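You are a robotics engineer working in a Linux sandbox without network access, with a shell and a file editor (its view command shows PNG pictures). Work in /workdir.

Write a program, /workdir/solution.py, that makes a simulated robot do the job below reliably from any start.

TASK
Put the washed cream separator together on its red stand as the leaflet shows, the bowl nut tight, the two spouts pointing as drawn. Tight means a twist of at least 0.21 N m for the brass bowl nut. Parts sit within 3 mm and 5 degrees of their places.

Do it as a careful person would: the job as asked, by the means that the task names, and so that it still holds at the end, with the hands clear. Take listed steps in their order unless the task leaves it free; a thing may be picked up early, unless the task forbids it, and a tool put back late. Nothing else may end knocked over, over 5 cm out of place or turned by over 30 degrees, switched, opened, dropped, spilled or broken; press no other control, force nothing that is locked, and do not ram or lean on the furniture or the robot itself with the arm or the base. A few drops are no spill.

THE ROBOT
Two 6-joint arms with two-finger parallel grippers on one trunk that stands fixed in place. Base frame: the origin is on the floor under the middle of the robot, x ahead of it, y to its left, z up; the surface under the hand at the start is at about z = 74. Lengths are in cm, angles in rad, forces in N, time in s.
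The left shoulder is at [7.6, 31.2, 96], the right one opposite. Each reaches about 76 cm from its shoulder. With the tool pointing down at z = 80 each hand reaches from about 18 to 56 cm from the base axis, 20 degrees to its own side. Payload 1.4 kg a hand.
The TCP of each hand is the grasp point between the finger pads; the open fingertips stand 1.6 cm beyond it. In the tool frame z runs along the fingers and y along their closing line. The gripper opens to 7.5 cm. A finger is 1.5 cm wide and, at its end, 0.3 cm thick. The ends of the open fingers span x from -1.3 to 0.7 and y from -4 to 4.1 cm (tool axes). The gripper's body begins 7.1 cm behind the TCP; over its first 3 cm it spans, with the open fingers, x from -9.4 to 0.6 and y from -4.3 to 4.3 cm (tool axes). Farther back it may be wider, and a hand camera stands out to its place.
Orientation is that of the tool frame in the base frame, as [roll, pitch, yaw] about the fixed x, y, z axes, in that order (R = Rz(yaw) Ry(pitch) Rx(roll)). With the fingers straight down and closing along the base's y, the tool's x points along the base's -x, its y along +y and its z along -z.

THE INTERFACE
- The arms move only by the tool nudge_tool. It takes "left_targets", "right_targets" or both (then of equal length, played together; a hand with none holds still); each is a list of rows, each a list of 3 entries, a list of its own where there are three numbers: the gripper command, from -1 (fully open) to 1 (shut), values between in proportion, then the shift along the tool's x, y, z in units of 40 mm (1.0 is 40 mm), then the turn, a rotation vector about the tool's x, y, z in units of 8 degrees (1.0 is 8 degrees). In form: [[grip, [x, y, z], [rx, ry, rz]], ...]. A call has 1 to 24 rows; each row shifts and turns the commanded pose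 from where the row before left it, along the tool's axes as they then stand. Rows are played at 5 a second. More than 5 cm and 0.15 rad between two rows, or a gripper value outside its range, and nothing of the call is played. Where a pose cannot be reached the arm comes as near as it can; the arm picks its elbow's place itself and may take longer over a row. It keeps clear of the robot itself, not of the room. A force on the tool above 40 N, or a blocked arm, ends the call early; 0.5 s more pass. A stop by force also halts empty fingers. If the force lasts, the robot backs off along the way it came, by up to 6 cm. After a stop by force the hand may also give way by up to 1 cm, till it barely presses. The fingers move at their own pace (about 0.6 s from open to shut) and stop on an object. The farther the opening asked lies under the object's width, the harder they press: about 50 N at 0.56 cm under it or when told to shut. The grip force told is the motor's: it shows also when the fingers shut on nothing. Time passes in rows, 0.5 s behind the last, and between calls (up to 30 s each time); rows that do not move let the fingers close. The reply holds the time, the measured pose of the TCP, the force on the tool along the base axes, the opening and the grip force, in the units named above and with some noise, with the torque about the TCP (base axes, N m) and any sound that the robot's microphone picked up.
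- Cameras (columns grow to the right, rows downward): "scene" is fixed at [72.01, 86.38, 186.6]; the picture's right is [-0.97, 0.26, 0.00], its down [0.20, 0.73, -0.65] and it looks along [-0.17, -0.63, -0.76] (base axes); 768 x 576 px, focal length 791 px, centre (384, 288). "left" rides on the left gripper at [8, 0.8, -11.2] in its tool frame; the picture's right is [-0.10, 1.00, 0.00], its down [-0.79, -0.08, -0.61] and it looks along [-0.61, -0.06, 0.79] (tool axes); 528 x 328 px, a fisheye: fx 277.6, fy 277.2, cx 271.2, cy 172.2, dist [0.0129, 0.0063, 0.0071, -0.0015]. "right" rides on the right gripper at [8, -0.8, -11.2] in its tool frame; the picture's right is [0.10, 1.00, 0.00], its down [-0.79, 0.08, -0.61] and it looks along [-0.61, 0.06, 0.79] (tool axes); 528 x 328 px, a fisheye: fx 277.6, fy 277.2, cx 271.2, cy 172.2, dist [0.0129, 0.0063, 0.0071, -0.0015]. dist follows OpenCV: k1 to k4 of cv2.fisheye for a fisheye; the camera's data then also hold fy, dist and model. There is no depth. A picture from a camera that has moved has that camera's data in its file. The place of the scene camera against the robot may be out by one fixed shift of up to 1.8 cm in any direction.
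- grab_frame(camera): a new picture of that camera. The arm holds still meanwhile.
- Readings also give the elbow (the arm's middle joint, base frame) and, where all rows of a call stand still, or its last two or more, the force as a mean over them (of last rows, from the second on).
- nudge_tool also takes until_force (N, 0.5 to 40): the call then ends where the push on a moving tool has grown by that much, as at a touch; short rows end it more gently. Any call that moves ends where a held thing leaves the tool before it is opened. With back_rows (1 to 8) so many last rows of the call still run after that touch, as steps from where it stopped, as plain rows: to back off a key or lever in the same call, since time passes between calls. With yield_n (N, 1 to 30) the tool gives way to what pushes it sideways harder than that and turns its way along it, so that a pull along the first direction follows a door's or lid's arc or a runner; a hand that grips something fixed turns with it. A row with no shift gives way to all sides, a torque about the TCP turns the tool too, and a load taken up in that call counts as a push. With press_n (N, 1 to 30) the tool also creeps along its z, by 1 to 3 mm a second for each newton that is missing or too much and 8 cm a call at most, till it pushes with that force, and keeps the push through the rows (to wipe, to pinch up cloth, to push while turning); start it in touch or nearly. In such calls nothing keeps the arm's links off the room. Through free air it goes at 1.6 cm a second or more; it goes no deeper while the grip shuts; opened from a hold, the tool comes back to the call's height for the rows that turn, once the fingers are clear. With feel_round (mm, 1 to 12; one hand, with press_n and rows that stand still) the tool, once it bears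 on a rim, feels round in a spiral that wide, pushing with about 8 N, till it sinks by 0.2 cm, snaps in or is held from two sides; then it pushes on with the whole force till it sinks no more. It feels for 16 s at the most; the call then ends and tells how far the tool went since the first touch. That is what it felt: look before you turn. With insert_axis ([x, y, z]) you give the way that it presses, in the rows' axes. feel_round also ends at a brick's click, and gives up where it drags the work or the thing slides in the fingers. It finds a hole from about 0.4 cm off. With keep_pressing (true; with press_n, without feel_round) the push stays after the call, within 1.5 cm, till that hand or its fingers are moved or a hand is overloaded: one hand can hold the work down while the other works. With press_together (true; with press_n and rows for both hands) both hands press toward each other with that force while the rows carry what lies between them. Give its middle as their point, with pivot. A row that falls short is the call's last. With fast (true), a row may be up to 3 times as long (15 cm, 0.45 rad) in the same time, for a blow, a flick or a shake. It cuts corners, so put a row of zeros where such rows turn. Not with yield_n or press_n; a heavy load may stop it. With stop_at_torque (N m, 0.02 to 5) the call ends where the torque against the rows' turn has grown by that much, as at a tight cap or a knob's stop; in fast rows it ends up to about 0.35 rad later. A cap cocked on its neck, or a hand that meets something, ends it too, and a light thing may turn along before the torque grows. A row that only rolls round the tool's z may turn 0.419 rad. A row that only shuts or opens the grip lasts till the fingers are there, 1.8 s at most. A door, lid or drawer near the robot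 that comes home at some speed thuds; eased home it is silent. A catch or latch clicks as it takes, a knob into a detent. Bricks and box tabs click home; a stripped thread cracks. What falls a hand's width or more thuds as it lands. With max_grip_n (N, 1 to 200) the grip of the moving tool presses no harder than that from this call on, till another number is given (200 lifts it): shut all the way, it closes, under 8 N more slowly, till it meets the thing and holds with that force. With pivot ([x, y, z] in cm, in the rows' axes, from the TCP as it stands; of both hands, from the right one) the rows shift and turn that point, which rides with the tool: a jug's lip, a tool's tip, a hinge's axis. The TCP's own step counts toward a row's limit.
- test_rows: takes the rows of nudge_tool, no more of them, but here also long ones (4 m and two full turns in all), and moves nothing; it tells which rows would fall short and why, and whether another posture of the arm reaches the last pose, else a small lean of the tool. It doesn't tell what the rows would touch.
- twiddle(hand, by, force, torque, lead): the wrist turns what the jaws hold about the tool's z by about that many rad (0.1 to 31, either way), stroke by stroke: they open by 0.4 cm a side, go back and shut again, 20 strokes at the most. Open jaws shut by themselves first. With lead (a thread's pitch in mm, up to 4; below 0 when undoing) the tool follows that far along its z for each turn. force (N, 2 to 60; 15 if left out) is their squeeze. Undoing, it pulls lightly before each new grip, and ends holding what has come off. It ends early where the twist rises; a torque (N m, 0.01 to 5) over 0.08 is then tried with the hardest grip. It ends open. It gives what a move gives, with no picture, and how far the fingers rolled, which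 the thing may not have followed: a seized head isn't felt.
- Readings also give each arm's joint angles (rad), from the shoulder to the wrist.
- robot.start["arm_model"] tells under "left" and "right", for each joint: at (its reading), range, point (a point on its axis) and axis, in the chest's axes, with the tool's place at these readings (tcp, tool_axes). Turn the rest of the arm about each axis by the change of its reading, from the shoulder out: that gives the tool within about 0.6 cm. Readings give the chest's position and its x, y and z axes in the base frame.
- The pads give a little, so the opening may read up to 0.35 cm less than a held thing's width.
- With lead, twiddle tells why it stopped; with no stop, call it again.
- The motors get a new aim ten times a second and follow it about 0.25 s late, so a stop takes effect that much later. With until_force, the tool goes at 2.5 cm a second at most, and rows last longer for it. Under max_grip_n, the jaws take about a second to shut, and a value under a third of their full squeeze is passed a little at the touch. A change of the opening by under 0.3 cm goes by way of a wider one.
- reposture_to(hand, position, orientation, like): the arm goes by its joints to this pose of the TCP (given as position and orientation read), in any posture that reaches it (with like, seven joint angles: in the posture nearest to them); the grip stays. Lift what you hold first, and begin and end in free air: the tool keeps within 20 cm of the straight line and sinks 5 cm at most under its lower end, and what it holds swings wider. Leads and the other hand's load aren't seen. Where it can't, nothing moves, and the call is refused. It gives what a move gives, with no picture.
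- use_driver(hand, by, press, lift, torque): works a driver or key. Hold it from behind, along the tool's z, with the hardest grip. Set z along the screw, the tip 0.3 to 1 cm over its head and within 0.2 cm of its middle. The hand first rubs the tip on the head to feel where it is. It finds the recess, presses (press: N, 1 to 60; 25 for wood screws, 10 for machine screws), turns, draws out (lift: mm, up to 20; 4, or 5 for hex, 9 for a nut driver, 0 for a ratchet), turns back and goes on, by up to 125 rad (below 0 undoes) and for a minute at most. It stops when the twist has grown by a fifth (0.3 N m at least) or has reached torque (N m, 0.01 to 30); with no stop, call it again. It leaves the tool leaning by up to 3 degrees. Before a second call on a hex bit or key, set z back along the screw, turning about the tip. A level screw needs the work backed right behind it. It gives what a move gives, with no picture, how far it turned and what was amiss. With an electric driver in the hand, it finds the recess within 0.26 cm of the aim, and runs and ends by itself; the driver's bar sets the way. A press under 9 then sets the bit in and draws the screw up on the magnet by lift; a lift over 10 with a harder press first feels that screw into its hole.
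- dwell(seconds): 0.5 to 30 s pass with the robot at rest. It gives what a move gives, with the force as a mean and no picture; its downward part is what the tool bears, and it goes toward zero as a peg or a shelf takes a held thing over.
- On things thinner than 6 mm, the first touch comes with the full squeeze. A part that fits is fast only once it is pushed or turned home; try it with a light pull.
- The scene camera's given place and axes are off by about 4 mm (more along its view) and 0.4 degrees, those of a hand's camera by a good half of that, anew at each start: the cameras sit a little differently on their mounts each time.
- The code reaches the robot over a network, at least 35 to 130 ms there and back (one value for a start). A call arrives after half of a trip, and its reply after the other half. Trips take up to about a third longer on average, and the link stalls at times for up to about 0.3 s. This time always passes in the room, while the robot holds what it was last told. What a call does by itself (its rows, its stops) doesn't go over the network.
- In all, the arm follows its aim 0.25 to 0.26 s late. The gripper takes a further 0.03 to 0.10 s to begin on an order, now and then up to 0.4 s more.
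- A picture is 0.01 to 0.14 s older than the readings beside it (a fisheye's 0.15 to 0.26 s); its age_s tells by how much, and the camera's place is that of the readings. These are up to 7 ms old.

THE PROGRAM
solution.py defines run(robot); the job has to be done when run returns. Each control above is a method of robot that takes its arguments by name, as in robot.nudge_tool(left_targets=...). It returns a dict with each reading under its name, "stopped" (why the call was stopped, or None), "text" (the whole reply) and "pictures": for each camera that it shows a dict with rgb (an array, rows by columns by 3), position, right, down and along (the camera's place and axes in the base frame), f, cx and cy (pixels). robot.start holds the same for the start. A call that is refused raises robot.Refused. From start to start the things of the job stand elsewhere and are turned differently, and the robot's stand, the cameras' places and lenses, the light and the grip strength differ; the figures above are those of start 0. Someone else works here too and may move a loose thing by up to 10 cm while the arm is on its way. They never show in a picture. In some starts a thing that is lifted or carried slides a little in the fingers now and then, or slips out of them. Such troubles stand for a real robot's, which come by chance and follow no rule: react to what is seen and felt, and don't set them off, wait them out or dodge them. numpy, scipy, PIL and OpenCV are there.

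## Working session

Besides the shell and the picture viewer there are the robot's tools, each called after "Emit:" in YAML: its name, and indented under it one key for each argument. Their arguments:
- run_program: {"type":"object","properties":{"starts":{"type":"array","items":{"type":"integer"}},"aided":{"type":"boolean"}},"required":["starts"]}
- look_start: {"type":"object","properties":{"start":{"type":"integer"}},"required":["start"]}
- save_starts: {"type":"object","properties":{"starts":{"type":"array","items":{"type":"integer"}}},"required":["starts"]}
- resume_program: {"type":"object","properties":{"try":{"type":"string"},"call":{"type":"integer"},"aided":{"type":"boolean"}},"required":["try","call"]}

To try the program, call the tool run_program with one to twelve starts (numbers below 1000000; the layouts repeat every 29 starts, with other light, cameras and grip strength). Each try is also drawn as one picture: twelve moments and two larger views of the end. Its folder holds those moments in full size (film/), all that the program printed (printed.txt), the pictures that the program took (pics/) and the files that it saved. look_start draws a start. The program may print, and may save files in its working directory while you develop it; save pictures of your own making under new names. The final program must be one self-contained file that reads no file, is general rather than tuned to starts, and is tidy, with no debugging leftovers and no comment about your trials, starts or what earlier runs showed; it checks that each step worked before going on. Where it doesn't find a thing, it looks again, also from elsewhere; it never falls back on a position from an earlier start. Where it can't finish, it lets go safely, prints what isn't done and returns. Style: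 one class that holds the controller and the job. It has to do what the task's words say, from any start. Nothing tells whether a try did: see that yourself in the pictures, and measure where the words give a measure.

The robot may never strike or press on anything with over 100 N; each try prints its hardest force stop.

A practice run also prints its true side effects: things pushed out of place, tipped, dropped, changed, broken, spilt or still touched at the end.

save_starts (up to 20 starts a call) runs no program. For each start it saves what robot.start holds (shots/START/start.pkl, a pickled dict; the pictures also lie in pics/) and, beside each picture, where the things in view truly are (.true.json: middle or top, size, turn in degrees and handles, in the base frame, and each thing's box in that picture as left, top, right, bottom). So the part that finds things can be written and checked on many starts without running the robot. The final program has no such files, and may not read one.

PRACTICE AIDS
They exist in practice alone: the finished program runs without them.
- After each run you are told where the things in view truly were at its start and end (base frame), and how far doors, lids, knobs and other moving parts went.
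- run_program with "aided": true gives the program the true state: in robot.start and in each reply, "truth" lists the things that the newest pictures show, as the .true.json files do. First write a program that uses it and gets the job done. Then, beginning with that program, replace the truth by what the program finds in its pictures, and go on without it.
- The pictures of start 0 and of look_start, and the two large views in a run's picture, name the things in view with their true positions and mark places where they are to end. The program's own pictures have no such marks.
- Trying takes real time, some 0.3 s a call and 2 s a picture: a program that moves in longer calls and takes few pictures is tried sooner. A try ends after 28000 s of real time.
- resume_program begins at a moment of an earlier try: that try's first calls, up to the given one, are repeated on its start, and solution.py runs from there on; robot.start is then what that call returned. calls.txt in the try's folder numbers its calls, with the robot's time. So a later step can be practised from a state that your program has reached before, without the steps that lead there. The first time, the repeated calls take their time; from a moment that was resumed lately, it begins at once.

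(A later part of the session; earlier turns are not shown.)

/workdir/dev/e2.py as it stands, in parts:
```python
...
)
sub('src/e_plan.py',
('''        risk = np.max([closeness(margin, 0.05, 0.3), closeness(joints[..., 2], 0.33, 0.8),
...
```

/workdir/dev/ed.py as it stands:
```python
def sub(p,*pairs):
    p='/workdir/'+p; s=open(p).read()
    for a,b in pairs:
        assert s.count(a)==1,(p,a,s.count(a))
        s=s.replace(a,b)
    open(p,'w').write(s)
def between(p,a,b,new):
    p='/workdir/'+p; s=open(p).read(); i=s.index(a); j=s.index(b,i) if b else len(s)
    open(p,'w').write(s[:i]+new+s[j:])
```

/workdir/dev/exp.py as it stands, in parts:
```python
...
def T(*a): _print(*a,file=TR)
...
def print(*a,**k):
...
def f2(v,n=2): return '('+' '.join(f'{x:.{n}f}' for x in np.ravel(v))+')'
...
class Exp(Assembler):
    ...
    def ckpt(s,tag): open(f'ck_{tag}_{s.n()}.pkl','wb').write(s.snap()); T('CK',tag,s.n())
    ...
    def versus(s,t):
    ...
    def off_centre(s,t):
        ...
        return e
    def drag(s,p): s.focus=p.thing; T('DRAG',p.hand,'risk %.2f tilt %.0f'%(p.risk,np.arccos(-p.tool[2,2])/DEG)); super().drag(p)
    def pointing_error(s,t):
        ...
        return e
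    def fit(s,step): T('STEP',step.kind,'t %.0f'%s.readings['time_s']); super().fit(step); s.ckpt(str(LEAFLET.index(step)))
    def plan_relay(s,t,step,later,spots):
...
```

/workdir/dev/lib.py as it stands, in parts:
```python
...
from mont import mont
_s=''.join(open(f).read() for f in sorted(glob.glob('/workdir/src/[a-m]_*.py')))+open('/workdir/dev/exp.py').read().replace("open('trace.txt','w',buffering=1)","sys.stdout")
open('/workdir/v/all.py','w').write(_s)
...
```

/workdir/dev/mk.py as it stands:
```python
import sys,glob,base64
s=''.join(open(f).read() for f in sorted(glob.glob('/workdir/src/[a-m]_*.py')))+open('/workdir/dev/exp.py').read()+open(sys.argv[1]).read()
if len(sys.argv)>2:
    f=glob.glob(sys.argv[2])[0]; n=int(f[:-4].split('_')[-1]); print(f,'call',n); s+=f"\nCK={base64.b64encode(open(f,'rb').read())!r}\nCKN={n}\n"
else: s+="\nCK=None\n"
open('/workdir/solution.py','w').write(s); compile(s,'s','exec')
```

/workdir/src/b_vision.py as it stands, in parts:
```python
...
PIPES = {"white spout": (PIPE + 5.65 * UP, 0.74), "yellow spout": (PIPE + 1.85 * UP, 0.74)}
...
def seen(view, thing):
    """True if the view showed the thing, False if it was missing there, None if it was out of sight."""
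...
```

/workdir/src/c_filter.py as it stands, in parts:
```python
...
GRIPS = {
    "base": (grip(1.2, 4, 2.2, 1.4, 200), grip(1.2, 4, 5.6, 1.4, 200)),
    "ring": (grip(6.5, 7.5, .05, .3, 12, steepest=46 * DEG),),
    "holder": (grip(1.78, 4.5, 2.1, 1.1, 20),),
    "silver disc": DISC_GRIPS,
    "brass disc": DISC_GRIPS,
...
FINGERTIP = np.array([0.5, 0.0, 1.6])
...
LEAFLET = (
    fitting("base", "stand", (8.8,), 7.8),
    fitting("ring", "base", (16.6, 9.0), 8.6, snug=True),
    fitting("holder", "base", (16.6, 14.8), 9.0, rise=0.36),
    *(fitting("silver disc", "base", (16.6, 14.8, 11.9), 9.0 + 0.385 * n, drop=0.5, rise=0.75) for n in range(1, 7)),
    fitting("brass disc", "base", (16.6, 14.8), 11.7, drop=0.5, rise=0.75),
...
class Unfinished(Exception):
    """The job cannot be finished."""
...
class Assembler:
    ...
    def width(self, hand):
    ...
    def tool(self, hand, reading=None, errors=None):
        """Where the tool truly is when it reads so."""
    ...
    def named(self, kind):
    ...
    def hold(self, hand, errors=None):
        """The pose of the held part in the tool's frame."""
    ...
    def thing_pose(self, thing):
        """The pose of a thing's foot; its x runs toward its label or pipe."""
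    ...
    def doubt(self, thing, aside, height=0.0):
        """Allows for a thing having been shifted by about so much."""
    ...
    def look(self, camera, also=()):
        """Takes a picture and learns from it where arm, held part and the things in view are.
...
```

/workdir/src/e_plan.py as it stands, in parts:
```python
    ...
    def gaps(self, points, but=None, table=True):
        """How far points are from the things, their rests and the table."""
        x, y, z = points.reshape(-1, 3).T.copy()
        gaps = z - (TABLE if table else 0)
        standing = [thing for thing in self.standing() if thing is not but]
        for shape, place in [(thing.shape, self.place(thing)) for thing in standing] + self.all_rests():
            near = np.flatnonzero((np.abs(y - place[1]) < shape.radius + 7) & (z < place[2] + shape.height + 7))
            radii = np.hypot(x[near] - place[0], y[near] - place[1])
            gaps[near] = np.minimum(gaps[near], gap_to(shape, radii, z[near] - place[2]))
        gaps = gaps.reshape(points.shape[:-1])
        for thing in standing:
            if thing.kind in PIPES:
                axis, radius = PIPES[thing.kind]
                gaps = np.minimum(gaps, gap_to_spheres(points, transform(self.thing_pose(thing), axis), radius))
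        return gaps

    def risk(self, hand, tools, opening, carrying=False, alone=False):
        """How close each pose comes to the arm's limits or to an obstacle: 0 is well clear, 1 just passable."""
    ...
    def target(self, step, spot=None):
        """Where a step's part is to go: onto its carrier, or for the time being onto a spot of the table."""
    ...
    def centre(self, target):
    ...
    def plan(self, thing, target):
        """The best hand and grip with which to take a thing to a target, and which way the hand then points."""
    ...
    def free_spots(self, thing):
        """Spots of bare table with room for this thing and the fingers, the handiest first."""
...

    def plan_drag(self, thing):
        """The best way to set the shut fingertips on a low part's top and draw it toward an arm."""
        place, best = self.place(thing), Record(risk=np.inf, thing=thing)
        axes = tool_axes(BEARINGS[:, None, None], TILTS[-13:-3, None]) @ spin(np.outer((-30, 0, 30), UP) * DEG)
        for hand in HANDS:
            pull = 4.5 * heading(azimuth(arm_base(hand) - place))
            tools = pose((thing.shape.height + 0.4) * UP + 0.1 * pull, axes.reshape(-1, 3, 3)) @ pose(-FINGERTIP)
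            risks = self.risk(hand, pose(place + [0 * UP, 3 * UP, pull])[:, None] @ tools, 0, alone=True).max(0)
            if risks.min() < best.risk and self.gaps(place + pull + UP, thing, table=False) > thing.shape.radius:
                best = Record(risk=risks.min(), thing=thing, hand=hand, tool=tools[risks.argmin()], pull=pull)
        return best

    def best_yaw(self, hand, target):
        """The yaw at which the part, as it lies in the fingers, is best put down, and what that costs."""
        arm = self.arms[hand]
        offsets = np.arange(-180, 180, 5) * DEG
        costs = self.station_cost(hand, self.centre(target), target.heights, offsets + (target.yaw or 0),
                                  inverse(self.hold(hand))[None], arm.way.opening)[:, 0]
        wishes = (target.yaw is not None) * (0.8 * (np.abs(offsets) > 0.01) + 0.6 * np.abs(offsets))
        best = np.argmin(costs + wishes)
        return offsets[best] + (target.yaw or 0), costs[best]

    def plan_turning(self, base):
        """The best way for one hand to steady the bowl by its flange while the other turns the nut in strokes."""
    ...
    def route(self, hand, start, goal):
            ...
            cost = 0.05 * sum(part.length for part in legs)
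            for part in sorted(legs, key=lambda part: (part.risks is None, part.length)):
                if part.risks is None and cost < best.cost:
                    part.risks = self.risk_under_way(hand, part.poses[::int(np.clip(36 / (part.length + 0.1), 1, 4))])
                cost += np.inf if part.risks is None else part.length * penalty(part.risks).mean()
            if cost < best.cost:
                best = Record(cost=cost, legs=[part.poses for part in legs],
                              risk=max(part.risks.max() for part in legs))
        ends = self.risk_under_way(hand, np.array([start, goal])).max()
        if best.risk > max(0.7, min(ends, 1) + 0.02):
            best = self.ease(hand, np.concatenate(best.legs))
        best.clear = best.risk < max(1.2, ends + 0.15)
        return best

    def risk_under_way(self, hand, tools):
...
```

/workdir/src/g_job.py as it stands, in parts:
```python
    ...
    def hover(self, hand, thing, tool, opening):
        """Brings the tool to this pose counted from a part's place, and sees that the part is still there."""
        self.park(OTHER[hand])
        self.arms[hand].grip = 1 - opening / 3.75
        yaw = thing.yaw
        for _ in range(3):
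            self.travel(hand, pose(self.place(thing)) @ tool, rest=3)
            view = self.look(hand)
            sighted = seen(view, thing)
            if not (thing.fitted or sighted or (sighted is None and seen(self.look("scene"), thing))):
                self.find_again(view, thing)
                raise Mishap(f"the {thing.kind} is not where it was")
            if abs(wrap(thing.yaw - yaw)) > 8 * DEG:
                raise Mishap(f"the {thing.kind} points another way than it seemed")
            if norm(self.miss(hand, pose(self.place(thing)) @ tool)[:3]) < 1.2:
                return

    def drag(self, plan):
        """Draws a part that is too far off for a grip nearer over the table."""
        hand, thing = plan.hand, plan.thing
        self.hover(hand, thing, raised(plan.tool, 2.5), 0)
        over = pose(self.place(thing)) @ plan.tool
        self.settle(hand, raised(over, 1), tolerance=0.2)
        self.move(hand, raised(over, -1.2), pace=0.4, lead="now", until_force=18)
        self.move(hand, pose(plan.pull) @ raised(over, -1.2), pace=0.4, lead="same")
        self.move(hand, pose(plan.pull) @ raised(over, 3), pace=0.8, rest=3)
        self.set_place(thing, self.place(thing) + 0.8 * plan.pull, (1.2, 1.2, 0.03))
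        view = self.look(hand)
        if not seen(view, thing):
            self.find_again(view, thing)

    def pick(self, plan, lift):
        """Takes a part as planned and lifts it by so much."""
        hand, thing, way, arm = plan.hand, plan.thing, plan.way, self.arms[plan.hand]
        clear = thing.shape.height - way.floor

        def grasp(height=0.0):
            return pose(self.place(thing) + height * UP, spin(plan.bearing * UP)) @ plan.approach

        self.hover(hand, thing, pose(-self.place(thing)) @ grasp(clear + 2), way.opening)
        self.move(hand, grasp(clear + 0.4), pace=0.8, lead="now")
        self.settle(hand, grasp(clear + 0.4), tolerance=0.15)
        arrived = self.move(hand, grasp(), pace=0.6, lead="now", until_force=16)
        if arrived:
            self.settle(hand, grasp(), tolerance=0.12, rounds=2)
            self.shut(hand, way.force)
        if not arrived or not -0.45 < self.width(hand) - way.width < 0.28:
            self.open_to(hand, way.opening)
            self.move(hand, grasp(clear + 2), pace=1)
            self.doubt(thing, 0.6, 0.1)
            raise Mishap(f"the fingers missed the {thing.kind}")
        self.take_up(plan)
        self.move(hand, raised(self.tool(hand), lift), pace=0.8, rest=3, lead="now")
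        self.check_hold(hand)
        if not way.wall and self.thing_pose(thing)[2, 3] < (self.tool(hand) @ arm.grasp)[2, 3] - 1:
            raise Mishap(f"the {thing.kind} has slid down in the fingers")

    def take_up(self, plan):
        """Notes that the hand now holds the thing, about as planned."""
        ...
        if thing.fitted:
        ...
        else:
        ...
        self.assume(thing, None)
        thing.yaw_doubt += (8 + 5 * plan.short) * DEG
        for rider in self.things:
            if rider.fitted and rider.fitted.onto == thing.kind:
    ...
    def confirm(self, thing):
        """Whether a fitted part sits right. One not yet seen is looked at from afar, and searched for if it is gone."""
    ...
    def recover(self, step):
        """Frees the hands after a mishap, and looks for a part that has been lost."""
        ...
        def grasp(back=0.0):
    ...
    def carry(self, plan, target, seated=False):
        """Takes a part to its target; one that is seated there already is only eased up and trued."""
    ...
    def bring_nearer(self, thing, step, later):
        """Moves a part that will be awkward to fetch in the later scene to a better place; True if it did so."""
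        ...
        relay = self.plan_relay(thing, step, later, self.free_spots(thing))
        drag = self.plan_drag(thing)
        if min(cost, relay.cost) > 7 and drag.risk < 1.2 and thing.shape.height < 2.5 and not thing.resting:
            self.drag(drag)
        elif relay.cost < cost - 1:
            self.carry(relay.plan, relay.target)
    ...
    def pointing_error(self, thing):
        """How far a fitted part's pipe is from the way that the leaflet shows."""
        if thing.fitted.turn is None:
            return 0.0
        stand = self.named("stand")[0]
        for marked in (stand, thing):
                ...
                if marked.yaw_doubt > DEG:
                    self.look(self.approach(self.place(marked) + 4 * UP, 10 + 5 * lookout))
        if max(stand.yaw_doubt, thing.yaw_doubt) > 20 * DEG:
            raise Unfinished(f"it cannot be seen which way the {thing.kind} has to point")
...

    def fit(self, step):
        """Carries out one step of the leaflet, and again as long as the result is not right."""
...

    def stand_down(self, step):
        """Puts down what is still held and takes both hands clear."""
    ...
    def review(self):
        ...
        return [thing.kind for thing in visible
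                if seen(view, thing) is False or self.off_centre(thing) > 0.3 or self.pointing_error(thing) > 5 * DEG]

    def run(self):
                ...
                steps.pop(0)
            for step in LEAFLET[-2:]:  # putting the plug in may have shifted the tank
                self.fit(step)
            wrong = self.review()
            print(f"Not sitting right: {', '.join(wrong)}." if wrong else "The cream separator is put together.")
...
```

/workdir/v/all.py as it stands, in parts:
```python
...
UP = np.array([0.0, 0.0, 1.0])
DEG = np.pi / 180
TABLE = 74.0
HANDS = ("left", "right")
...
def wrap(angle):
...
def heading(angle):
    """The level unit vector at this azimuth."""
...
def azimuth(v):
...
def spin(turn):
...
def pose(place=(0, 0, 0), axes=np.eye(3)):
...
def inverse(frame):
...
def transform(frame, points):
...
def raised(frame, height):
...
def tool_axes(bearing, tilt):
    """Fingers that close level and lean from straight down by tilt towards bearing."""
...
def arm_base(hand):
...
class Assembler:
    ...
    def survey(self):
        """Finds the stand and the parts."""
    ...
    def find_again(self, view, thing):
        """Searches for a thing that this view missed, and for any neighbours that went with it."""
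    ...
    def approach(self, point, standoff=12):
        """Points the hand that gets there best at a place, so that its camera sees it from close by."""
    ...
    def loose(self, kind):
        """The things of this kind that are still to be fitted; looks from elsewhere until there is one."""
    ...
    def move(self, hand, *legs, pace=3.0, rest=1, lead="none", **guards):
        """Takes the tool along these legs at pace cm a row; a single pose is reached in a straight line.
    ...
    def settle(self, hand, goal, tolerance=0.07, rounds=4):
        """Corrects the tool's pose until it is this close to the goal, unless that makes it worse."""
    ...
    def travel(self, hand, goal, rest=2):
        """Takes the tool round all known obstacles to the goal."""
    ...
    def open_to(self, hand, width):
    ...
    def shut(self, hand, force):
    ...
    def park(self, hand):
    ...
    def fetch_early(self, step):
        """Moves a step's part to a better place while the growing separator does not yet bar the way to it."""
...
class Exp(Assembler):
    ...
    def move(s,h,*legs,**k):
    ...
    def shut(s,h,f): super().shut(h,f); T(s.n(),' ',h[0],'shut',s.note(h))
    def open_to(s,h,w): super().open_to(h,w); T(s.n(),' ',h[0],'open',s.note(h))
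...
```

```bash
cd /workdir; ls runs/030_start13 runs/031_start14; cat > dev/z1.py <<'EOF'
from ed import *
between('src/e_plan.py','    def plan_drag(','    def best_yaw(','''    def plan_drag(self, thing):
        """The best way to pinch a part with the very tips of the fingers, short of its middle, and draw it nearer."""
        place, way, best = self.place(thing), GRIPS[thing.kind][0], Record(cost=np.inf)
        shorts, askews, tilts = np.mgrid[0.05:0.31:0.025, -20:21:10, 45:62:0.5].reshape(3, -1)
        for hand in HANDS:
            bearings = azimuth(place - arm_base(hand)) + askews * DEG
            pull = -4.5 * heading(bearings.mean())
            tips = (way.floor + way.band + 0.2) * UP - way.width * shorts[:, None] * heading(bearings)
            tools = pose(tips, tool_axes(bearings, tilts * DEG)) @ pose(FINGERTIP * [0.8, 0, -1])
            risks = self.risk(hand, pose(place + [0 * UP, 3 * UP, pull])[:, None] @ tools, way.opening, alone=True)
            costs = np.where(risks.max(0) < 1.25, risks.max(0) + way.width * shorts, np.inf)
            if costs.min() < best.cost and self.gaps(place + pull + UP, thing, table=False) > thing.shape.radius:
                best = Record(cost=costs.min(), thing=thing, hand=hand, way=way, tool=tools[costs.argmin()], pull=pull)
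        return best

''')
between('src/g_job.py','    def drag(','    def pick(','''    def drag(self, plan):
        """Draws a part that is too far off for a proper grip nearer over the table."""
        hand, thing = plan.hand, plan.thing
        self.hover(hand, thing, raised(plan.tool, 2.5), plan.way.opening)
        pinch = pose(self.place(thing)) @ plan.tool
        self.move(hand, pinch, pace=0.5, lead="now", until_force=18)
        self.settle(hand, pinch, tolerance=0.15, rounds=2)
        self.shut(hand, plan.way.force)
        pull = plan.pull * (self.width(hand) > 0.6 * plan.way.width)
        self.move(hand, pose(pull) @ raised(pinch, 0.2), pace=0.4, rest=2, lead="same")
        self.open_to(hand, plan.way.opening)
        self.move(hand, pose(pull) @ raised(pinch, 3), pace=0.8, rest=3)
        self.find_again(self.look(hand), thing)

''')
sub('src/g_job.py',
('''        drag = self.plan_drag(thing)
        if min(cost, relay.cost) > 7 and drag.risk < 1.2 and thing.shape.height < 2.5 and not thing.resting:
            self.drag(drag)
''','''        drag = self.plan_drag(thing)
        if min(cost, relay.cost) > 7 and drag.cost < np.inf and thing.shape.height < 2.5 and not thing.resting:
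            self.drag(drag)
'''),
# hover
('''            sighted = seen(view, thing)
            if not (thing.fitted or sighted or (sighted is None and seen(self.look("scene"), thing))):
''','''            if not (thing.fitted or seen(view, thing) or seen(self.look("scene"), thing)):
'''),
# width check
('''        if not arrived or not -0.45 < self.width(hand) - way.width < 0.28:
            self.open_to(hand, way.opening)
            self.move(hand, grasp(clear + 2), pace=1)
            self.doubt(thing, 0.6, 0.1)
''','''        if not arrived or not -min(0.45, 0.6 * way.width) < self.width(hand) - way.width < (0.45 if way.wall else 0.28):
            self.open_to(hand, way.opening)
            self.move(hand, grasp(clear + 2), pace=1, rest=3)
            self.doubt(thing, 0.6, 0.1)
            self.look("scene")
'''),
('''        thing.yaw_doubt += (8 + 5 * plan.short) * DEG
''','''        thing.yaw_doubt, thing.votes = thing.yaw_doubt + (8 + 5 * plan.short) * DEG, 0
'''),
)
sub('src/e_plan.py',
('transform(self.thing_pose(thing), axis), radius))','transform(self.thing_pose(thing), axis), radius + 0.4))'),
)
EOF
cd dev; python z1.py; grep -n "^PIPE" -A8 ../src/b_vision.py; grep -n "PIPE" ../v/src_bak7/b_vision.py; grep -n "tank" ../runs/030_start17/trace.txt | cut -c1-200 | head -60
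```

```text
runs/030_start13:
calls.txt
ck_0_83.pkl
ck_10_350.pkl
ck_11_368.pkl
ck_12_594.pkl
ck_13_695.pkl
ck_14_731.pkl
ck_1_117.pkl
ck_2_139.pkl
ck_3_166.pkl
ck_4_194.pkl
ck_5_221.pkl
ck_6_246.pkl
ck_7_273.pkl
ck_8_297.pkl
ck_9_321.pkl
film.png
printed.txt
solution.py
trace.txt

runs/031_start14:
calls.txt
ck_s_21.pkl
film
film.png
log.pkl
pics
printed.txt
solution.py
trace.txt
57:PIPE = vector(np.linspace(6.4, 11.2, 12), 0, np.interp(range(12), (0, 5, 11), (0, -0.17, -0.6)))
58:PIPES = {"white spout": (PIPE + 5.65 * UP, 0.74), "yellow spout": (PIPE + 1.85 * UP, 0.74)}
59-
60-# The ranges of redness, blueness and lightness against the table.
61-COLOURS = {
62-    "grey": ((.09, .19), (.07, .24), (-.8, 2)), "brass": ((.22, .52), (-1.6, -.35), (-1.2, 2)),
63-    "blue": ((-.8, -.12), (.35, 1), (-1.2, 1)), "orange": ((.6, 1.3), (-1, -.2), (-.8, 1)),
64-    "red": ((.45, 1.6), (0, .45), (-1.8, .3)), "black": ((0, .3), (-.02, .4), (-3, -.55)),
65-    "white": ((.08, .2), (0, .24), (-.15, 2)), "table": ((-.02, .02), (-.03, .03), (-.6, .4)),
66-}
57:PIPES = {"white spout": (np.linspace((6.4, 0, 5.68), (11.2, 0, 5.08), 12), 0.78),
152:    axis, radius = PIPES[kind]
335:    return np.vstack([surface_points(shape, 30), *rims, *PIPES.get(kind, ())[:1]])
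46:PLAN tank right cost 11.26 tilt 73 askew 32 floor 6.2 (-0.3 8.2 7.2) 1.4s
128:80 LOOK left ok 5 lost ['tank0.23'] True 0.56 holder(36.75 -10.20 76.38) lean1.5 TRUE(-0.85 1.00 -0.08) tilt0
432:311 LOOK left ok 4 lost ['tank0.26'] True 0.68 nut(45.34 -16.09 75.91) lean1.9 base(53.0 3.0 81.8) t0 y166.0
831:STEP tank t 1193
832:PLAN tank right cost 11.90 tilt 65 askew 33 floor 6.2 (-2.3 8.0 7.3) 0.3s
834:PLAN tank right cost 11.88 tilt 65 askew 33 floor 6.2 (-2.3 8.0 7.3) 0.5s
835:PICK tank lift 2.50
838:672 LOOK right ok 0 lost ['tank0.18'] False 0.18 tank(83.67 -33.60 73.99) TRUE(-1.37 0.80 0.01) tilt0
839:673 LOOK scene ok 7 lost [] True 0.56 tank(83.67 -33.60 73.99) TRUE(-1.37 0.80 0.01) tilt0
840:PRINT Trying again: the tank is not where it was.
843:675 LOOK left ok 6 lost [] None - tank(83.70 -33.63 73.99) TRUE(-1.40 0.83 0.01) tilt0
846:677 LOOK left ok 6 lost [] None - tank(83.67 -33.66 73.99) TRUE(-1.37 0.86 0.01) tilt0
849:679 LOOK left ok 2 lost [] None - tank(83.66 -33.64 73.99) TRUE(-1.36 0.84 0.01) tilt0
852:681 LOOK left ok 6 lost [] None - tank(83.66 -33.64 73.99) TRUE(-1.36 0.84 0.01) tilt0
860:685 LOOK left ok 5 lost [] None - tank(83.68 -33.66 73.99) TRUE(-1.38 0.86 0.01) tilt0
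863:687 LOOK left ok 6 lost [] None - tank(83.67 -33.70 73.99) TRUE(-1.37 0.90 0.01) tilt0
866:689 LOOK left ok 2 lost [] None - tank(83.66 -33.69 73.99) TRUE(-1.36 0.89 0.01) tilt0
869:691 LOOK left ok 6 lost [] None - tank(83.66 -33.69 74.00) TRUE(-1.36 0.89 0.00) tilt0
874:694 LOOK right ok 4 lost [] None - tank(83.62 -33.72 74.00) TRUE(-1.32 0.92 0.00) tilt0
877:696 LOOK right ok 6 lost [] None - tank(83.65 -33.70 74.00) TRUE(-1.35 0.90 0.00) tilt0
880:698 LOOK right ok 5 lost [] None - tank(83.68 -33.68 74.00) TRUE(-1.38 0.88 0.00) tilt0
883:700 LOOK scene ok 6 lost [] None - tank(83.68 -33.68 74.00) TRUE(-1.38 0.88 0.00) tilt0
884:PLAN tank right cost 12.62 tilt 65 askew -27 floor 6.2 (-2.3 -8.0 7.3) 0.4s
885:701 LOOK scene ok 7 lost [] None - tank(83.67 -33.69 74.00) TRUE(-1.37 0.89 0.00) tilt0
886:PLAN tank right cost 12.57 tilt 65 askew -27 floor 6.2 (-2.3 -8.0 7.3) 0.6s
887:PICK tank lift 2.50
890:704 LOOK right ok 0 lost ['tank0.03'] False 0.03 tank(83.66 -33.67 74.00) TRUE(-1.36 0.87 -0.00) tilt0
891:705 LOOK scene ok 7 lost [] True 0.56 tank(83.66 -33.67 74.00) TRUE(-1.36 0.87 -0.00) tilt0
892:PRINT Trying again: the tank is not where it was.
893:PLAN tank right cost 12.56 tilt 65 askew 33 floor 6.2 (-2.3 8.0 7.3) 0.7s
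894:706 LOOK scene ok 7 lost [] None - tank(83.66 -33.66 74.00) TRUE(-1.36 0.86 -0.00) tilt0
895:PLAN tank right cost 12.59 tilt 65 askew 33 floor 6.2 (-2.3 8.0 7.3) 0.4s
896:PICK tank lift 2.50
899:709 LOOK right ok 0 lost ['tank0.07'] False 0.07 tank(83.64 -33.65 74.00) TRUE(-1.34 0.85 -0.00) tilt0
900:710 LOOK scene ok 7 lost [] True 0.55 tank(83.65 -33.65 74.00) TRUE(-1.35 0.85 -0.00) tilt0
901:PRINT Trying again: the tank is not where it was.
904:712 LOOK left ok 6 lost [] None - tank(83.67 -33.67 74.00) TRUE(-1.37 0.87 -0.00) tilt0
907:714 LOOK left ok 6 lost [] None - tank(83.65 -33.69 74.00) TRUE(-1.35 0.89 -0.00) tilt0
910:716 LOOK left ok 2 lost [] None - tank(83.64 -33.68 74.00) TRUE(-1.34 0.88 -0.00) tilt0
913:718 LOOK left ok 6 lost [] None - tank(83.64 -33.68 74.00) TRUE(-1.34 0.88 -0.00) tilt0
918:722 LOOK right ok 4 lost [] None - tank(83.63 -33.69 74.00) TRUE(-1.33 0.89 -0.00) tilt0
921:724 LOOK right ok 6 lost [] None - tank(83.64 -33.69 74.00) TRUE(-1.34 0.89 -0.00) tilt0
924:726 LOOK right ok 5 lost [] None - tank(83.64 -33.69 74.00) TRUE(-1.34 0.89 -0.00) tilt0
927:728 LOOK scene ok 6 lost [] None - tank(83.64 -33.69 74.00) TRUE(-1.34 0.89 -0.00) tilt0
928:PLAN tank right cost 13.67 tilt 65 askew -27 floor 6.2 (-2.3 -8.0 7.3) 0.4s
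929:729 LOOK scene ok 7 lost [] None - tank(83.63 -33.69 74.00) TRUE(-1.33 0.89 -0.00) tilt0
930:PLAN tank right cost 13.66 tilt 65 askew -27 floor 6.2 (-2.3 -8.0 7.3) 0.5s
931:PICK tank lift 2.50
934:732 LOOK right ok 0 lost ['tank0.02'] False 0.02 tank(83.64 -33.64 74.01) TRUE(-1.34 0.84 -0.01) tilt0
935:733 LOOK scene ok 7 lost [] True 0.54 tank(83.63 -33.64 74.01) TRUE(-1.33 0.84 -0.01) tilt0
936:PRINT Trying again: the tank is not where it was.
937:PLAN tank right cost 13.34 tilt 65 askew 33 floor 6.2 (-2.3 8.0 7.3) 0.5s
938:734 LOOK scene ok 7 lost [] None - tank(83.63 -33.64 74.01) TRUE(-1.33 0.84 -0.01) tilt0
939:PLAN tank right cost 13.41 tilt 65 askew 33 floor 6.2 (-2.3 8.0 7.3) 0.6s
940:PICK tank lift 2.50
943:737 LOOK right ok 0 lost ['tank0.02'] False 0.02 tank(83.63 -33.66 74.00) TRUE(-1.33 0.86 -0.00) tilt0
944:738 LOOK scene ok 7 lost [] True 0.56 tank(83.63 -33.66 74.01) TRUE(-1.33 0.86 -0.01) tilt0
945:PRINT Trying again: the tank is not where it was.
946:PLAN tank right cost 13.44 tilt 65 askew -27 floor 6.2 (-2.3 -8.0 7.3) 0.6s
947:739 LOOK scene ok 7 lost [] None - tank(83.63 -33.66 74.01) TRUE(-1.33 0.86 -0.01) tilt0
```

```bash
cd /workdir; cat > dev/z2.py <<'EOF'
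from ed import *
sub('src/g_job.py',
('''        arm = self.arms[hand]
        yaw, floor = self.best_yaw(hand, target)[0], target.seat + target.drop

        def goal(height):
            place = np.r_[self.centre(target)[:2] + aside, TABLE + height]
            return pose(place, spin(yaw * UP)) @ inverse(self.hold(hand))

        for _ in range(3):
            self.travel(''','''        arm, floor = self.arms[hand], target.seat + target.drop

        def goal(height):
            place = np.r_[self.centre(target)[:2] + aside, TABLE + height]
            facing = azimuth(self.thing_pose(arm.held)[:3, 0])
            may_turn = height > target.gates[0] + 1 or abs(wrap(yaw - facing)) < 10 * DEG
            return pose(place, spin((yaw if may_turn else facing) * UP)) @ inverse(self.hold(hand))

        for _ in range(3):
            yaw = self.best_yaw(hand, target)[0]
            self.travel('''),
('''        if thing.fitted.turn is None:
            return 0.0
''','''        if not (thing.fitted and thing.kind in PIPES):
            return 0.0
'''),
('''                    self.look(self.approach(self.place(marked) + 4 * UP, 10 + 5 * lookout))
''','''                    mark = transform(self.thing_pose(marked), (8 * (marked.yaw_doubt < 1), 0, 4))[0]
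                    self.look(self.approach(mark, 10 + 5 * lookout))
'''),
('''            for step in LEAFLET[-2:]:  # putting the plug in may have shifted the tank
                self.fit(step)
''','''            for _ in range(3):  # putting the plug in may have shifted the tank
                if all([self.fit(step, leeway=2) for step in LEAFLET[-2:]]):
                    break
'''),
('self.off_centre(thing) > 0.3 or self.pointing_error(thing) > 5 * DEG]','self.off_centre(thing) > 0.35 or self.pointing_error(thing) > 5 * DEG]'),
)
between('src/g_job.py','    def fit(self, step)','    def stand_down','''    def take_off(self, thing, step):
        """Takes a fitted part off again and puts it on a free spot of the table."""
        targets = [self.target(step, spot) for spot in self.free_spots(thing)[:4] or [thing.home]]
        self.carry(*min(((self.plan(thing, target), target) for target in targets), key=lambda way: way[0].cost))

    def fit(self, step, leeway=0):
        """Carries out one step of the leaflet, and again as long as the result is not right.

        With each try a little more is let pass. True if there was nothing to do.
        """
        for tries in range(leeway, 11):
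            try:
                self.recover(step)
                placed = [thing for thing in self.things if thing.fitted == step]
                thing = (placed or self.loose(step.kind))[0]
                error = self.pointing_error(thing) if placed and self.confirm(thing) else np.pi
                if error > (1.8 + 0.3 * tries) * DEG or self.off_centre(thing) > 0.15 + 0.025 * tries:
                    if placed or not self.bring_nearer(thing, step, self):
                        self.carry(self.plan(thing, self.target(step)), self.target(step), seated=error < 8 * DEG)
                elif step.onto in PIPES and tries < 6 and max(map(self.pointing_error, self.things)) > 3.5 * DEG:
                    print(f"A spout has turned under the {thing.kind}, which has to come off again.")
                    self.take_off(thing, step)
                    self.fit(self.named(step.onto)[0].fitted)
                else:
                    return tries == leeway
            except Mishap as mishap:
                print(f"Trying again: {mishap}.")
        raise Unfinished(f"the {step.kind} could not be fitted")

''')
sub('src/e_plan.py',
('''        ends = self.risk_under_way(hand, np.array([start, goal])).max()
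''','''        ends = np.minimum(self.risk_under_way(hand, np.array([start, goal])), (np.inf, 1.8)).max()
'''))
sub('dev/exp.py',
("def fit(s,step): T('STEP',step.kind,'t %.0f'%s.readings['time_s']); super().fit(step); s.ckpt(str(LEAFLET.index(step)))","def fit(s,step,leeway=0): T('STEP',step.kind,'t %.0f'%s.readings['time_s']); r=super().fit(step,leeway); s.ckpt(str(LEAFLET.index(step))); return r"),
("'risk %.2f tilt %.0f'%(p.risk,np.arccos(-p.tool[2,2])/DEG)","'cost %.2f tilt %.0f'%(p.cost,np.arccos(-p.tool[2,2])/DEG),f2(transform(p.tool,(-.4,0,1.6)))"))
EOF
cd dev; python z2.py; awk 'length>120{print FILENAME": "FNR}' ../src/*.py; grep -h "route risk" ../runs/030_start*/trace.txt | awk '{print $3}' | sort -n | awk '{a[NR]=$1} END{print NR; for(i=NR-40;i<=NR;i++) printf a[i]" "}'; echo; grep -n "route risk [2-9]\|route risk 1\.[5-9]\|route risk [0-9][0-9]" -B2 -A1 ../runs/030_start*/trace.txt | cut -c1-230 | head -70
```

```text
851
0.96 0.96 0.97 0.97 0.98 0.98 1.00 1.02 1.02 1.04 1.05 1.07 1.09 1.09 1.09 1.09 1.10 1.11 1.12 1.13 1.13 1.15 1.16 1.16 1.18 1.33 1.33 1.33 1.35 1.38 1.40 1.46 1.47 1.49 1.49 1.49 1.50 1.52 3.75 3.75 3.75 
../runs/030_start17/trace.txt-930-PLAN tank right cost 13.66 tilt 65 askew -27 floor 6.2 (-2.3 -8.0 7.3) 0.5s
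../runs/030_start17/trace.txt-931-PICK tank lift 2.50
../runs/030_start17/trace.txt:932:    route risk 1.52 legs 1 top 100 0.3s
../runs/030_start17/trace.txt-933-731   r travel (77.7 -39.4 85.6) miss (0.36 -0.14 -0.17) (-0.1 -0.1 0.2) F(4 0 0) Tz0.0/0.01 w2.2 g0.2 
--
../runs/030_start17/trace.txt-948-PLAN tank right cost 13.54 tilt 65 askew -27 floor 6.2 (-2.3 -8.0 7.3) 0.3s
../runs/030_start17/trace.txt-949-PICK tank lift 2.50
../runs/030_start17/trace.txt:950:    route risk 1.50 legs 1 top 86 0.4s
../runs/030_start17/trace.txt-951-741   r travel (77.7 -39.4 85.6) miss (0.23 -0.17 -0.34) (0.0 -0.2 -0.3) F(4 0 -1) Tz0.03/-0.02 w2.2 g0.0 
--
../runs/030_start19/trace.txt-713-570 LOOK right ok 5 lost [] True 0.55 yellow spout(52.64 2.45 92.54) lean0.2 yaw-87.8±8.5 TRUE(-0.08 0.38 0.06) tilt0 yaw-35.0
../runs/030_start19/trace.txt-714-571 LOOK scene ok 7 lost [] True 0.60 yellow spout(52.56 2.45 92.55) lean0.2 yaw-34.8±0.9 TRUE(0.01 0.39 0.05) tilt0 yaw-35.0
../runs/030_start19/trace.txt:715:    route risk 3.75 legs 1 top 96 0.8s
../runs/030_start19/trace.txt-716-572   r travel (41.6 -4.6 92.6) miss (-5.64 -1.87 -0.21) (0.8 -1.6 -30.4) F(3 3 4) Tz0.08/0.03 w0.36 g51.0 right hand out of reach, approached as far as the arm can: row 13 (row 13: joint 4 at its
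../runs/030_start19/trace.txt:717:    route risk 3.75 legs 1 top 96 0.4s
../runs/030_start19/trace.txt-718-573   r travel (41.6 -4.6 92.6) miss (-5.46 -1.65 -0.41) (1.0 -1.8 -30.4) F(6 7 2) Tz0.01/-0.03 w0.36 g50.8 right hand out of reach, approached as far as the arm can: row 1 (row 1: joint 4 at its 
../runs/030_start19/trace.txt:719:    route risk 3.75 legs 1 top 96 0.8s
../runs/030_start19/trace.txt-720-574   r travel (41.6 -4.6 92.6) miss (-5.15 -1.33 -0.91) (1.2 -2.4 -30.7) F(-5 -6 -3) Tz0.01/0.0 w0.34 g50.9 right hand out of reach, approached as far as the arm can: row 1 (row 1: joint 4 at its
```

```bash
cd /workdir/dev; cat > k8.py <<'EOF'
def job(A):
    A.survey(); A.ckpt('s'); st={s.kind:s for s in LEAFLET}
    for step in LEAFLET[1:]: A.fetch_early(step)
    fl,tk=(A.named(k)[0] for k in('float','tank'))
    T('FLOAT',A.versus(fl))
    if getattr(A,'dragged',0): return
    for k in ('white spout','yellow spout'): A.fit(st[k])
    if A.place(tk)[0]<80:
        try: A.take_off(A.named('yellow spout')[0],st['yellow spout'])
        except Mishap as m: T('MISHAP',m)
        for k in ('white spout','yellow spout'): A.fit(st[k])
    A.fit(st['chamber'])
    if A.place(tk)[0]>80: A.fit(st['tank'])
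    for h in HANDS: A.park(h)
    A.look('scene')
    for t in A.things:
        if t.fitted: T('END',A.versus(t))
EOF
sed -i "s/def drag(s,p): s.focus=p.thing;/def drag(s,p): s.focus=p.thing; s.dragged=1;/" exp.py; python mk.py k8.py
```

```text
(no output)
```

Emit:
run_program:
  starts: [13,17,15,19]
  aided: true

```text
start 13: the program ran to its end; ended at 323 s after 233 calls; force stops 0; side effects: none; picture: runs/032_start13/film.png
truly, at the start (base frame, cm): bowl base middle [73.7, 12.0, 78.4], turned -5.0 degrees; black sealing ring middle [43.9, 8.6, 75.6], turned -90.0 degrees; disc holder middle [39.6, -0.8, 76.3], turned -168.0 degrees; silver disc middle [40.9, 44.3, 77.7], turned -83.0 degrees; silver disc middle [42.0, 36.0, 77.7], turned -83.0 degrees; silver disc middle [44.1, 19.3, 77.7], turned -83.0 degrees; silver disc middle [49.2, 45.3, 77.7], turned -83.0 degrees; silver disc middle [50.3, 37.0, 77.7], turned -83.0 degrees; silver disc middle [51.4, 28.7, 77.7], turned -83.0 degrees; brass disc middle [43.0, 27.6, 78.2], turned -83.0 degrees; bowl hood middle [63.5, 21.1, 77.0], turned 167.0 degrees; white milk spout middle [67.7, 40.3, 77.3], turned 129.0 degrees; yellow cream spout middle [43.9, -21.6, 76.0], turned 84.0 degrees; blue float chamber middle [66.0, -9.5, 75.8], turned -90.0 degrees; orange float middle [72.0, 2.0, 75.0], turned 122.0 degrees; milk tank middle [71.5, -25.5, 78.2], turned -90.0 degrees
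truly, at the end (base frame, cm): bowl base middle [73.7, 12.0, 78.4], turned -5.0 degrees; black sealing ring middle [43.9, 8.6, 75.6], turned -90.0 degrees; disc holder middle [39.6, -0.8, 76.3], turned -168.0 degrees; silver disc middle [40.9, 44.3, 77.7], turned -83.0 degrees; silver disc middle [42.0, 36.0, 77.7], turned -83.0 degrees; silver disc middle [44.1, 19.3, 77.7], turned -83.0 degrees; silver disc middle [49.2, 45.3, 77.7], turned -83.0 degrees; silver disc middle [50.3, 37.0, 77.7], turned -83.0 degrees; silver disc middle [51.4, 28.7, 77.7], turned -83.0 degrees; brass disc middle [43.0, 27.6, 78.2], turned -83.0 degrees; bowl hood middle [63.5, 21.1, 77.0], turned 167.0 degrees; white milk spout middle [57.9, 10.9, 84.3], turned 91.0 degrees; yellow cream spout middle [57.9, 5.3, 89.0], turned -90.0 degrees; blue float chamber middle [58.0, 8.2, 92.2], turned -75.0 degrees; orange float middle [72.0, 2.0, 75.0], turned 122.0 degrees; milk tank middle [71.5, -25.5, 78.2], turned -90.0 degrees
calls 233 real 359 cpu 37 MB 332

start 17: the program ran to its end; ended at 284 s after 192 calls; force stops 0; side effects: none; picture: runs/032_start17/film.png
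truly, at the start (base frame, cm): bowl base middle [54.1, 20.3, 78.4], turned -175.0 degrees; black sealing ring middle [34.6, 6.3, 75.6], turned -89.0 degrees; disc holder middle [35.8, -9.3, 76.3], turned -31.0 degrees; silver disc middle [36.2, 41.5, 77.7], turned -89.0 degrees; silver disc middle [36.3, 33.1, 77.7], turned -89.0 degrees; silver disc middle [36.5, 16.3, 77.7], turned -89.0 degrees; silver disc middle [44.6, 41.5, 77.7], turned -89.0 degrees; silver disc middle [44.7, 33.1, 77.7], turned -89.0 degrees; silver disc middle [44.8, 24.7, 77.7], turned -89.0 degrees; brass disc middle [36.4, 24.7, 78.2], turned -89.0 degrees; bowl hood middle [64.8, 15.3, 77.0], turned -23.0 degrees; white milk spout middle [62.1, 36.5, 77.3], turned -117.0 degrees; yellow cream spout middle [43.5, -39.9, 76.0], turned -85.0 degrees; blue float chamber middle [68.5, 2.7, 75.8], turned 86.0 degrees; orange float middle [57.7, -16.1, 75.0], turned -49.0 degrees; milk tank middle [82.3, -32.8, 78.2], turned 151.0 degrees
truly, at the end (base frame, cm): bowl base middle [54.1, 20.3, 78.4], turned -175.0 degrees; black sealing ring middle [34.6, 6.3, 75.6], turned -89.0 degrees; disc holder middle [35.8, -9.3, 76.3], turned -31.0 degrees; silver disc middle [36.2, 41.5, 77.7], turned -89.0 degrees; silver disc middle [36.3, 33.1, 77.7], turned -89.0 degrees; silver disc middle [36.5, 16.3, 77.7], turned -89.0 degrees; silver disc middle [44.6, 41.5, 77.7], turned -89.0 degrees; silver disc middle [44.7, 33.1, 77.7], turned -89.0 degrees; silver disc middle [44.8, 24.7, 77.7], turned -89.0 degrees; brass disc middle [36.4, 24.7, 78.2], turned -89.0 degrees; bowl hood middle [64.8, 15.3, 77.0], turned -23.0 degrees; white milk spout middle [52.9, 5.8, 84.3], turned 90.0 degrees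; yellow cream spout middle [52.8, 0.2, 89.0], turned -90.0 degrees; blue float chamber middle [52.8, 3.1, 92.2], turned 77.0 degrees; orange float middle [57.7, -16.1, 75.0], turned -49.0 degrees; milk tank middle [52.8, 3.2, 97.6], turned 145.0 degrees
calls 192 real 326 cpu 34 MB 354

start 15: the program ran to its end; ended at 347 s after 256 calls; force stops 0; side effects: none; picture: runs/032_start15/film.png
truly, at the start (base frame, cm): bowl base middle [65.9, 16.4, 78.4], turned 79.0 degrees; black sealing ring middle [38.8, 3.2, 75.6], turned -92.0 degrees; disc holder middle [38.7, -7.4, 76.3], turned 110.0 degrees; silver disc middle [36.6, 39.9, 77.7], turned -91.0 degrees; silver disc middle [36.4, 31.5, 77.7], turned -91.0 degrees; silver disc middle [36.2, 14.7, 77.7], turned -91.0 degrees; silver disc middle [45.0, 39.8, 77.7], turned -91.0 degrees; silver disc middle [44.8, 31.4, 77.7], turned -91.0 degrees; silver disc middle [44.7, 23.0, 77.7], turned -91.0 degrees; brass disc middle [36.3, 23.1, 78.2], turned -91.0 degrees; bowl hood middle [71.2, 6.1, 77.0], turned -108.0 degrees; white milk spout middle [63.7, 33.2, 77.3], turned 128.0 degrees; yellow cream spout middle [41.7, -29.0, 76.0], turned 56.0 degrees; blue float chamber middle [60.8, -13.1, 75.8], turned 97.0 degrees; orange float middle [48.5, -11.7, 75.0], turned 100.0 degrees; milk tank middle [66.8, -30.5, 78.2], turned -95.0 degrees
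truly, at the end (base frame, cm): bowl base middle [65.9, 16.4, 78.4], turned 79.0 degrees; black sealing ring middle [38.8, 3.2, 75.6], turned -92.0 degrees; disc holder middle [38.7, -7.4, 76.3], turned 110.0 degrees; silver disc middle [36.6, 39.9, 77.7], turned -91.0 degrees; silver disc middle [36.4, 31.5, 77.7], turned -91.0 degrees; silver disc middle [36.2, 14.7, 77.7], turned -91.0 degrees; silver disc middle [45.0, 39.8, 77.7], turned -91.0 degrees; silver disc middle [44.8, 31.4, 77.7], turned -91.0 degrees; silver disc middle [44.7, 23.0, 77.7], turned -91.0 degrees; brass disc middle [36.3, 23.1, 78.2], turned -91.0 degrees; bowl hood middle [71.2, 6.1, 77.0], turned -108.0 degrees; white milk spout middle [53.0, 5.8, 84.3], turned 89.0 degrees; yellow cream spout middle [53.0, 0.2, 89.0], turned -89.0 degrees; blue float chamber middle [53.0, 3.0, 92.2], turned 123.0 degrees; orange float middle [48.5, -11.7, 75.0], turned 100.0 degrees; milk tank middle [61.1, -31.0, 78.2], turned -96.0 degrees
calls 256 real 376 cpu 35 MB 283

start 19: the program ran to its end; ended at 249 s after 194 calls; force stops 0; side effects: none; picture: runs/032_start19/film.png
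truly, at the start (base frame, cm): bowl base middle [73.4, 29.1, 78.4], turned -1.0 degrees; black sealing ring middle [39.0, 3.3, 75.6], turned -74.0 degrees; disc holder middle [34.6, -6.6, 76.3], turned -74.0 degrees; silver disc middle [37.3, 40.6, 77.7], turned -90.0 degrees; silver disc middle [37.3, 32.2, 77.7], turned -90.0 degrees; silver disc middle [37.3, 15.4, 77.7], turned -90.0 degrees; silver disc middle [45.7, 40.6, 77.7], turned -90.0 degrees; silver disc middle [45.7, 32.2, 77.7], turned -90.0 degrees; silver disc middle [45.7, 23.8, 77.7], turned -90.0 degrees; brass disc middle [37.3, 23.8, 78.2], turned -90.0 degrees; bowl hood middle [64.4, 12.1, 77.0], turned -46.0 degrees; white milk spout middle [58.6, 36.8, 77.3], turned 89.0 degrees; yellow cream spout middle [39.8, -29.9, 76.0], turned -41.0 degrees; blue float chamber middle [67.7, -13.1, 75.8], turned -164.0 degrees; orange float middle [45.8, -12.4, 75.0], turned 92.0 degrees; milk tank middle [74.2, -32.9, 78.2], turned -6.0 degrees
truly, at the end (base frame, cm): bowl base middle [73.4, 29.1, 78.4], turned -1.0 degrees; black sealing ring middle [39.0, 3.3, 75.6], turned -74.0 degrees; disc holder middle [34.6, -6.6, 76.3], turned -74.0 degrees; silver disc middle [37.3, 40.6, 77.7], turned -90.0 degrees; silver disc middle [37.3, 32.2, 77.7], turned -90.0 degrees; silver disc middle [37.3, 15.4, 77.7], turned -90.0 degrees; silver disc middle [45.7, 40.6, 77.7], turned -90.0 degrees; silver disc middle [45.7, 32.2, 77.7], turned -90.0 degrees; silver disc middle [45.7, 23.8, 77.7], turned -90.0 degrees; brass disc middle [37.3, 23.8, 78.2], turned -90.0 degrees; bowl hood middle [64.4, 12.1, 77.0], turned -46.0 degrees; white milk spout middle [53.0, 5.7, 84.3], turned 90.0 degrees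; yellow cream spout middle [53.0, 0.1, 89.0], turned -90.0 degrees; blue float chamber middle [53.0, 2.9, 92.2], turned -159.0 degrees; orange float middle [45.8, -12.4, 75.0], turned 92.0 degrees; milk tank middle [74.2, -32.9, 78.2], turned -6.0 degrees
calls 194 real 297 cpu 29 MB 300
```

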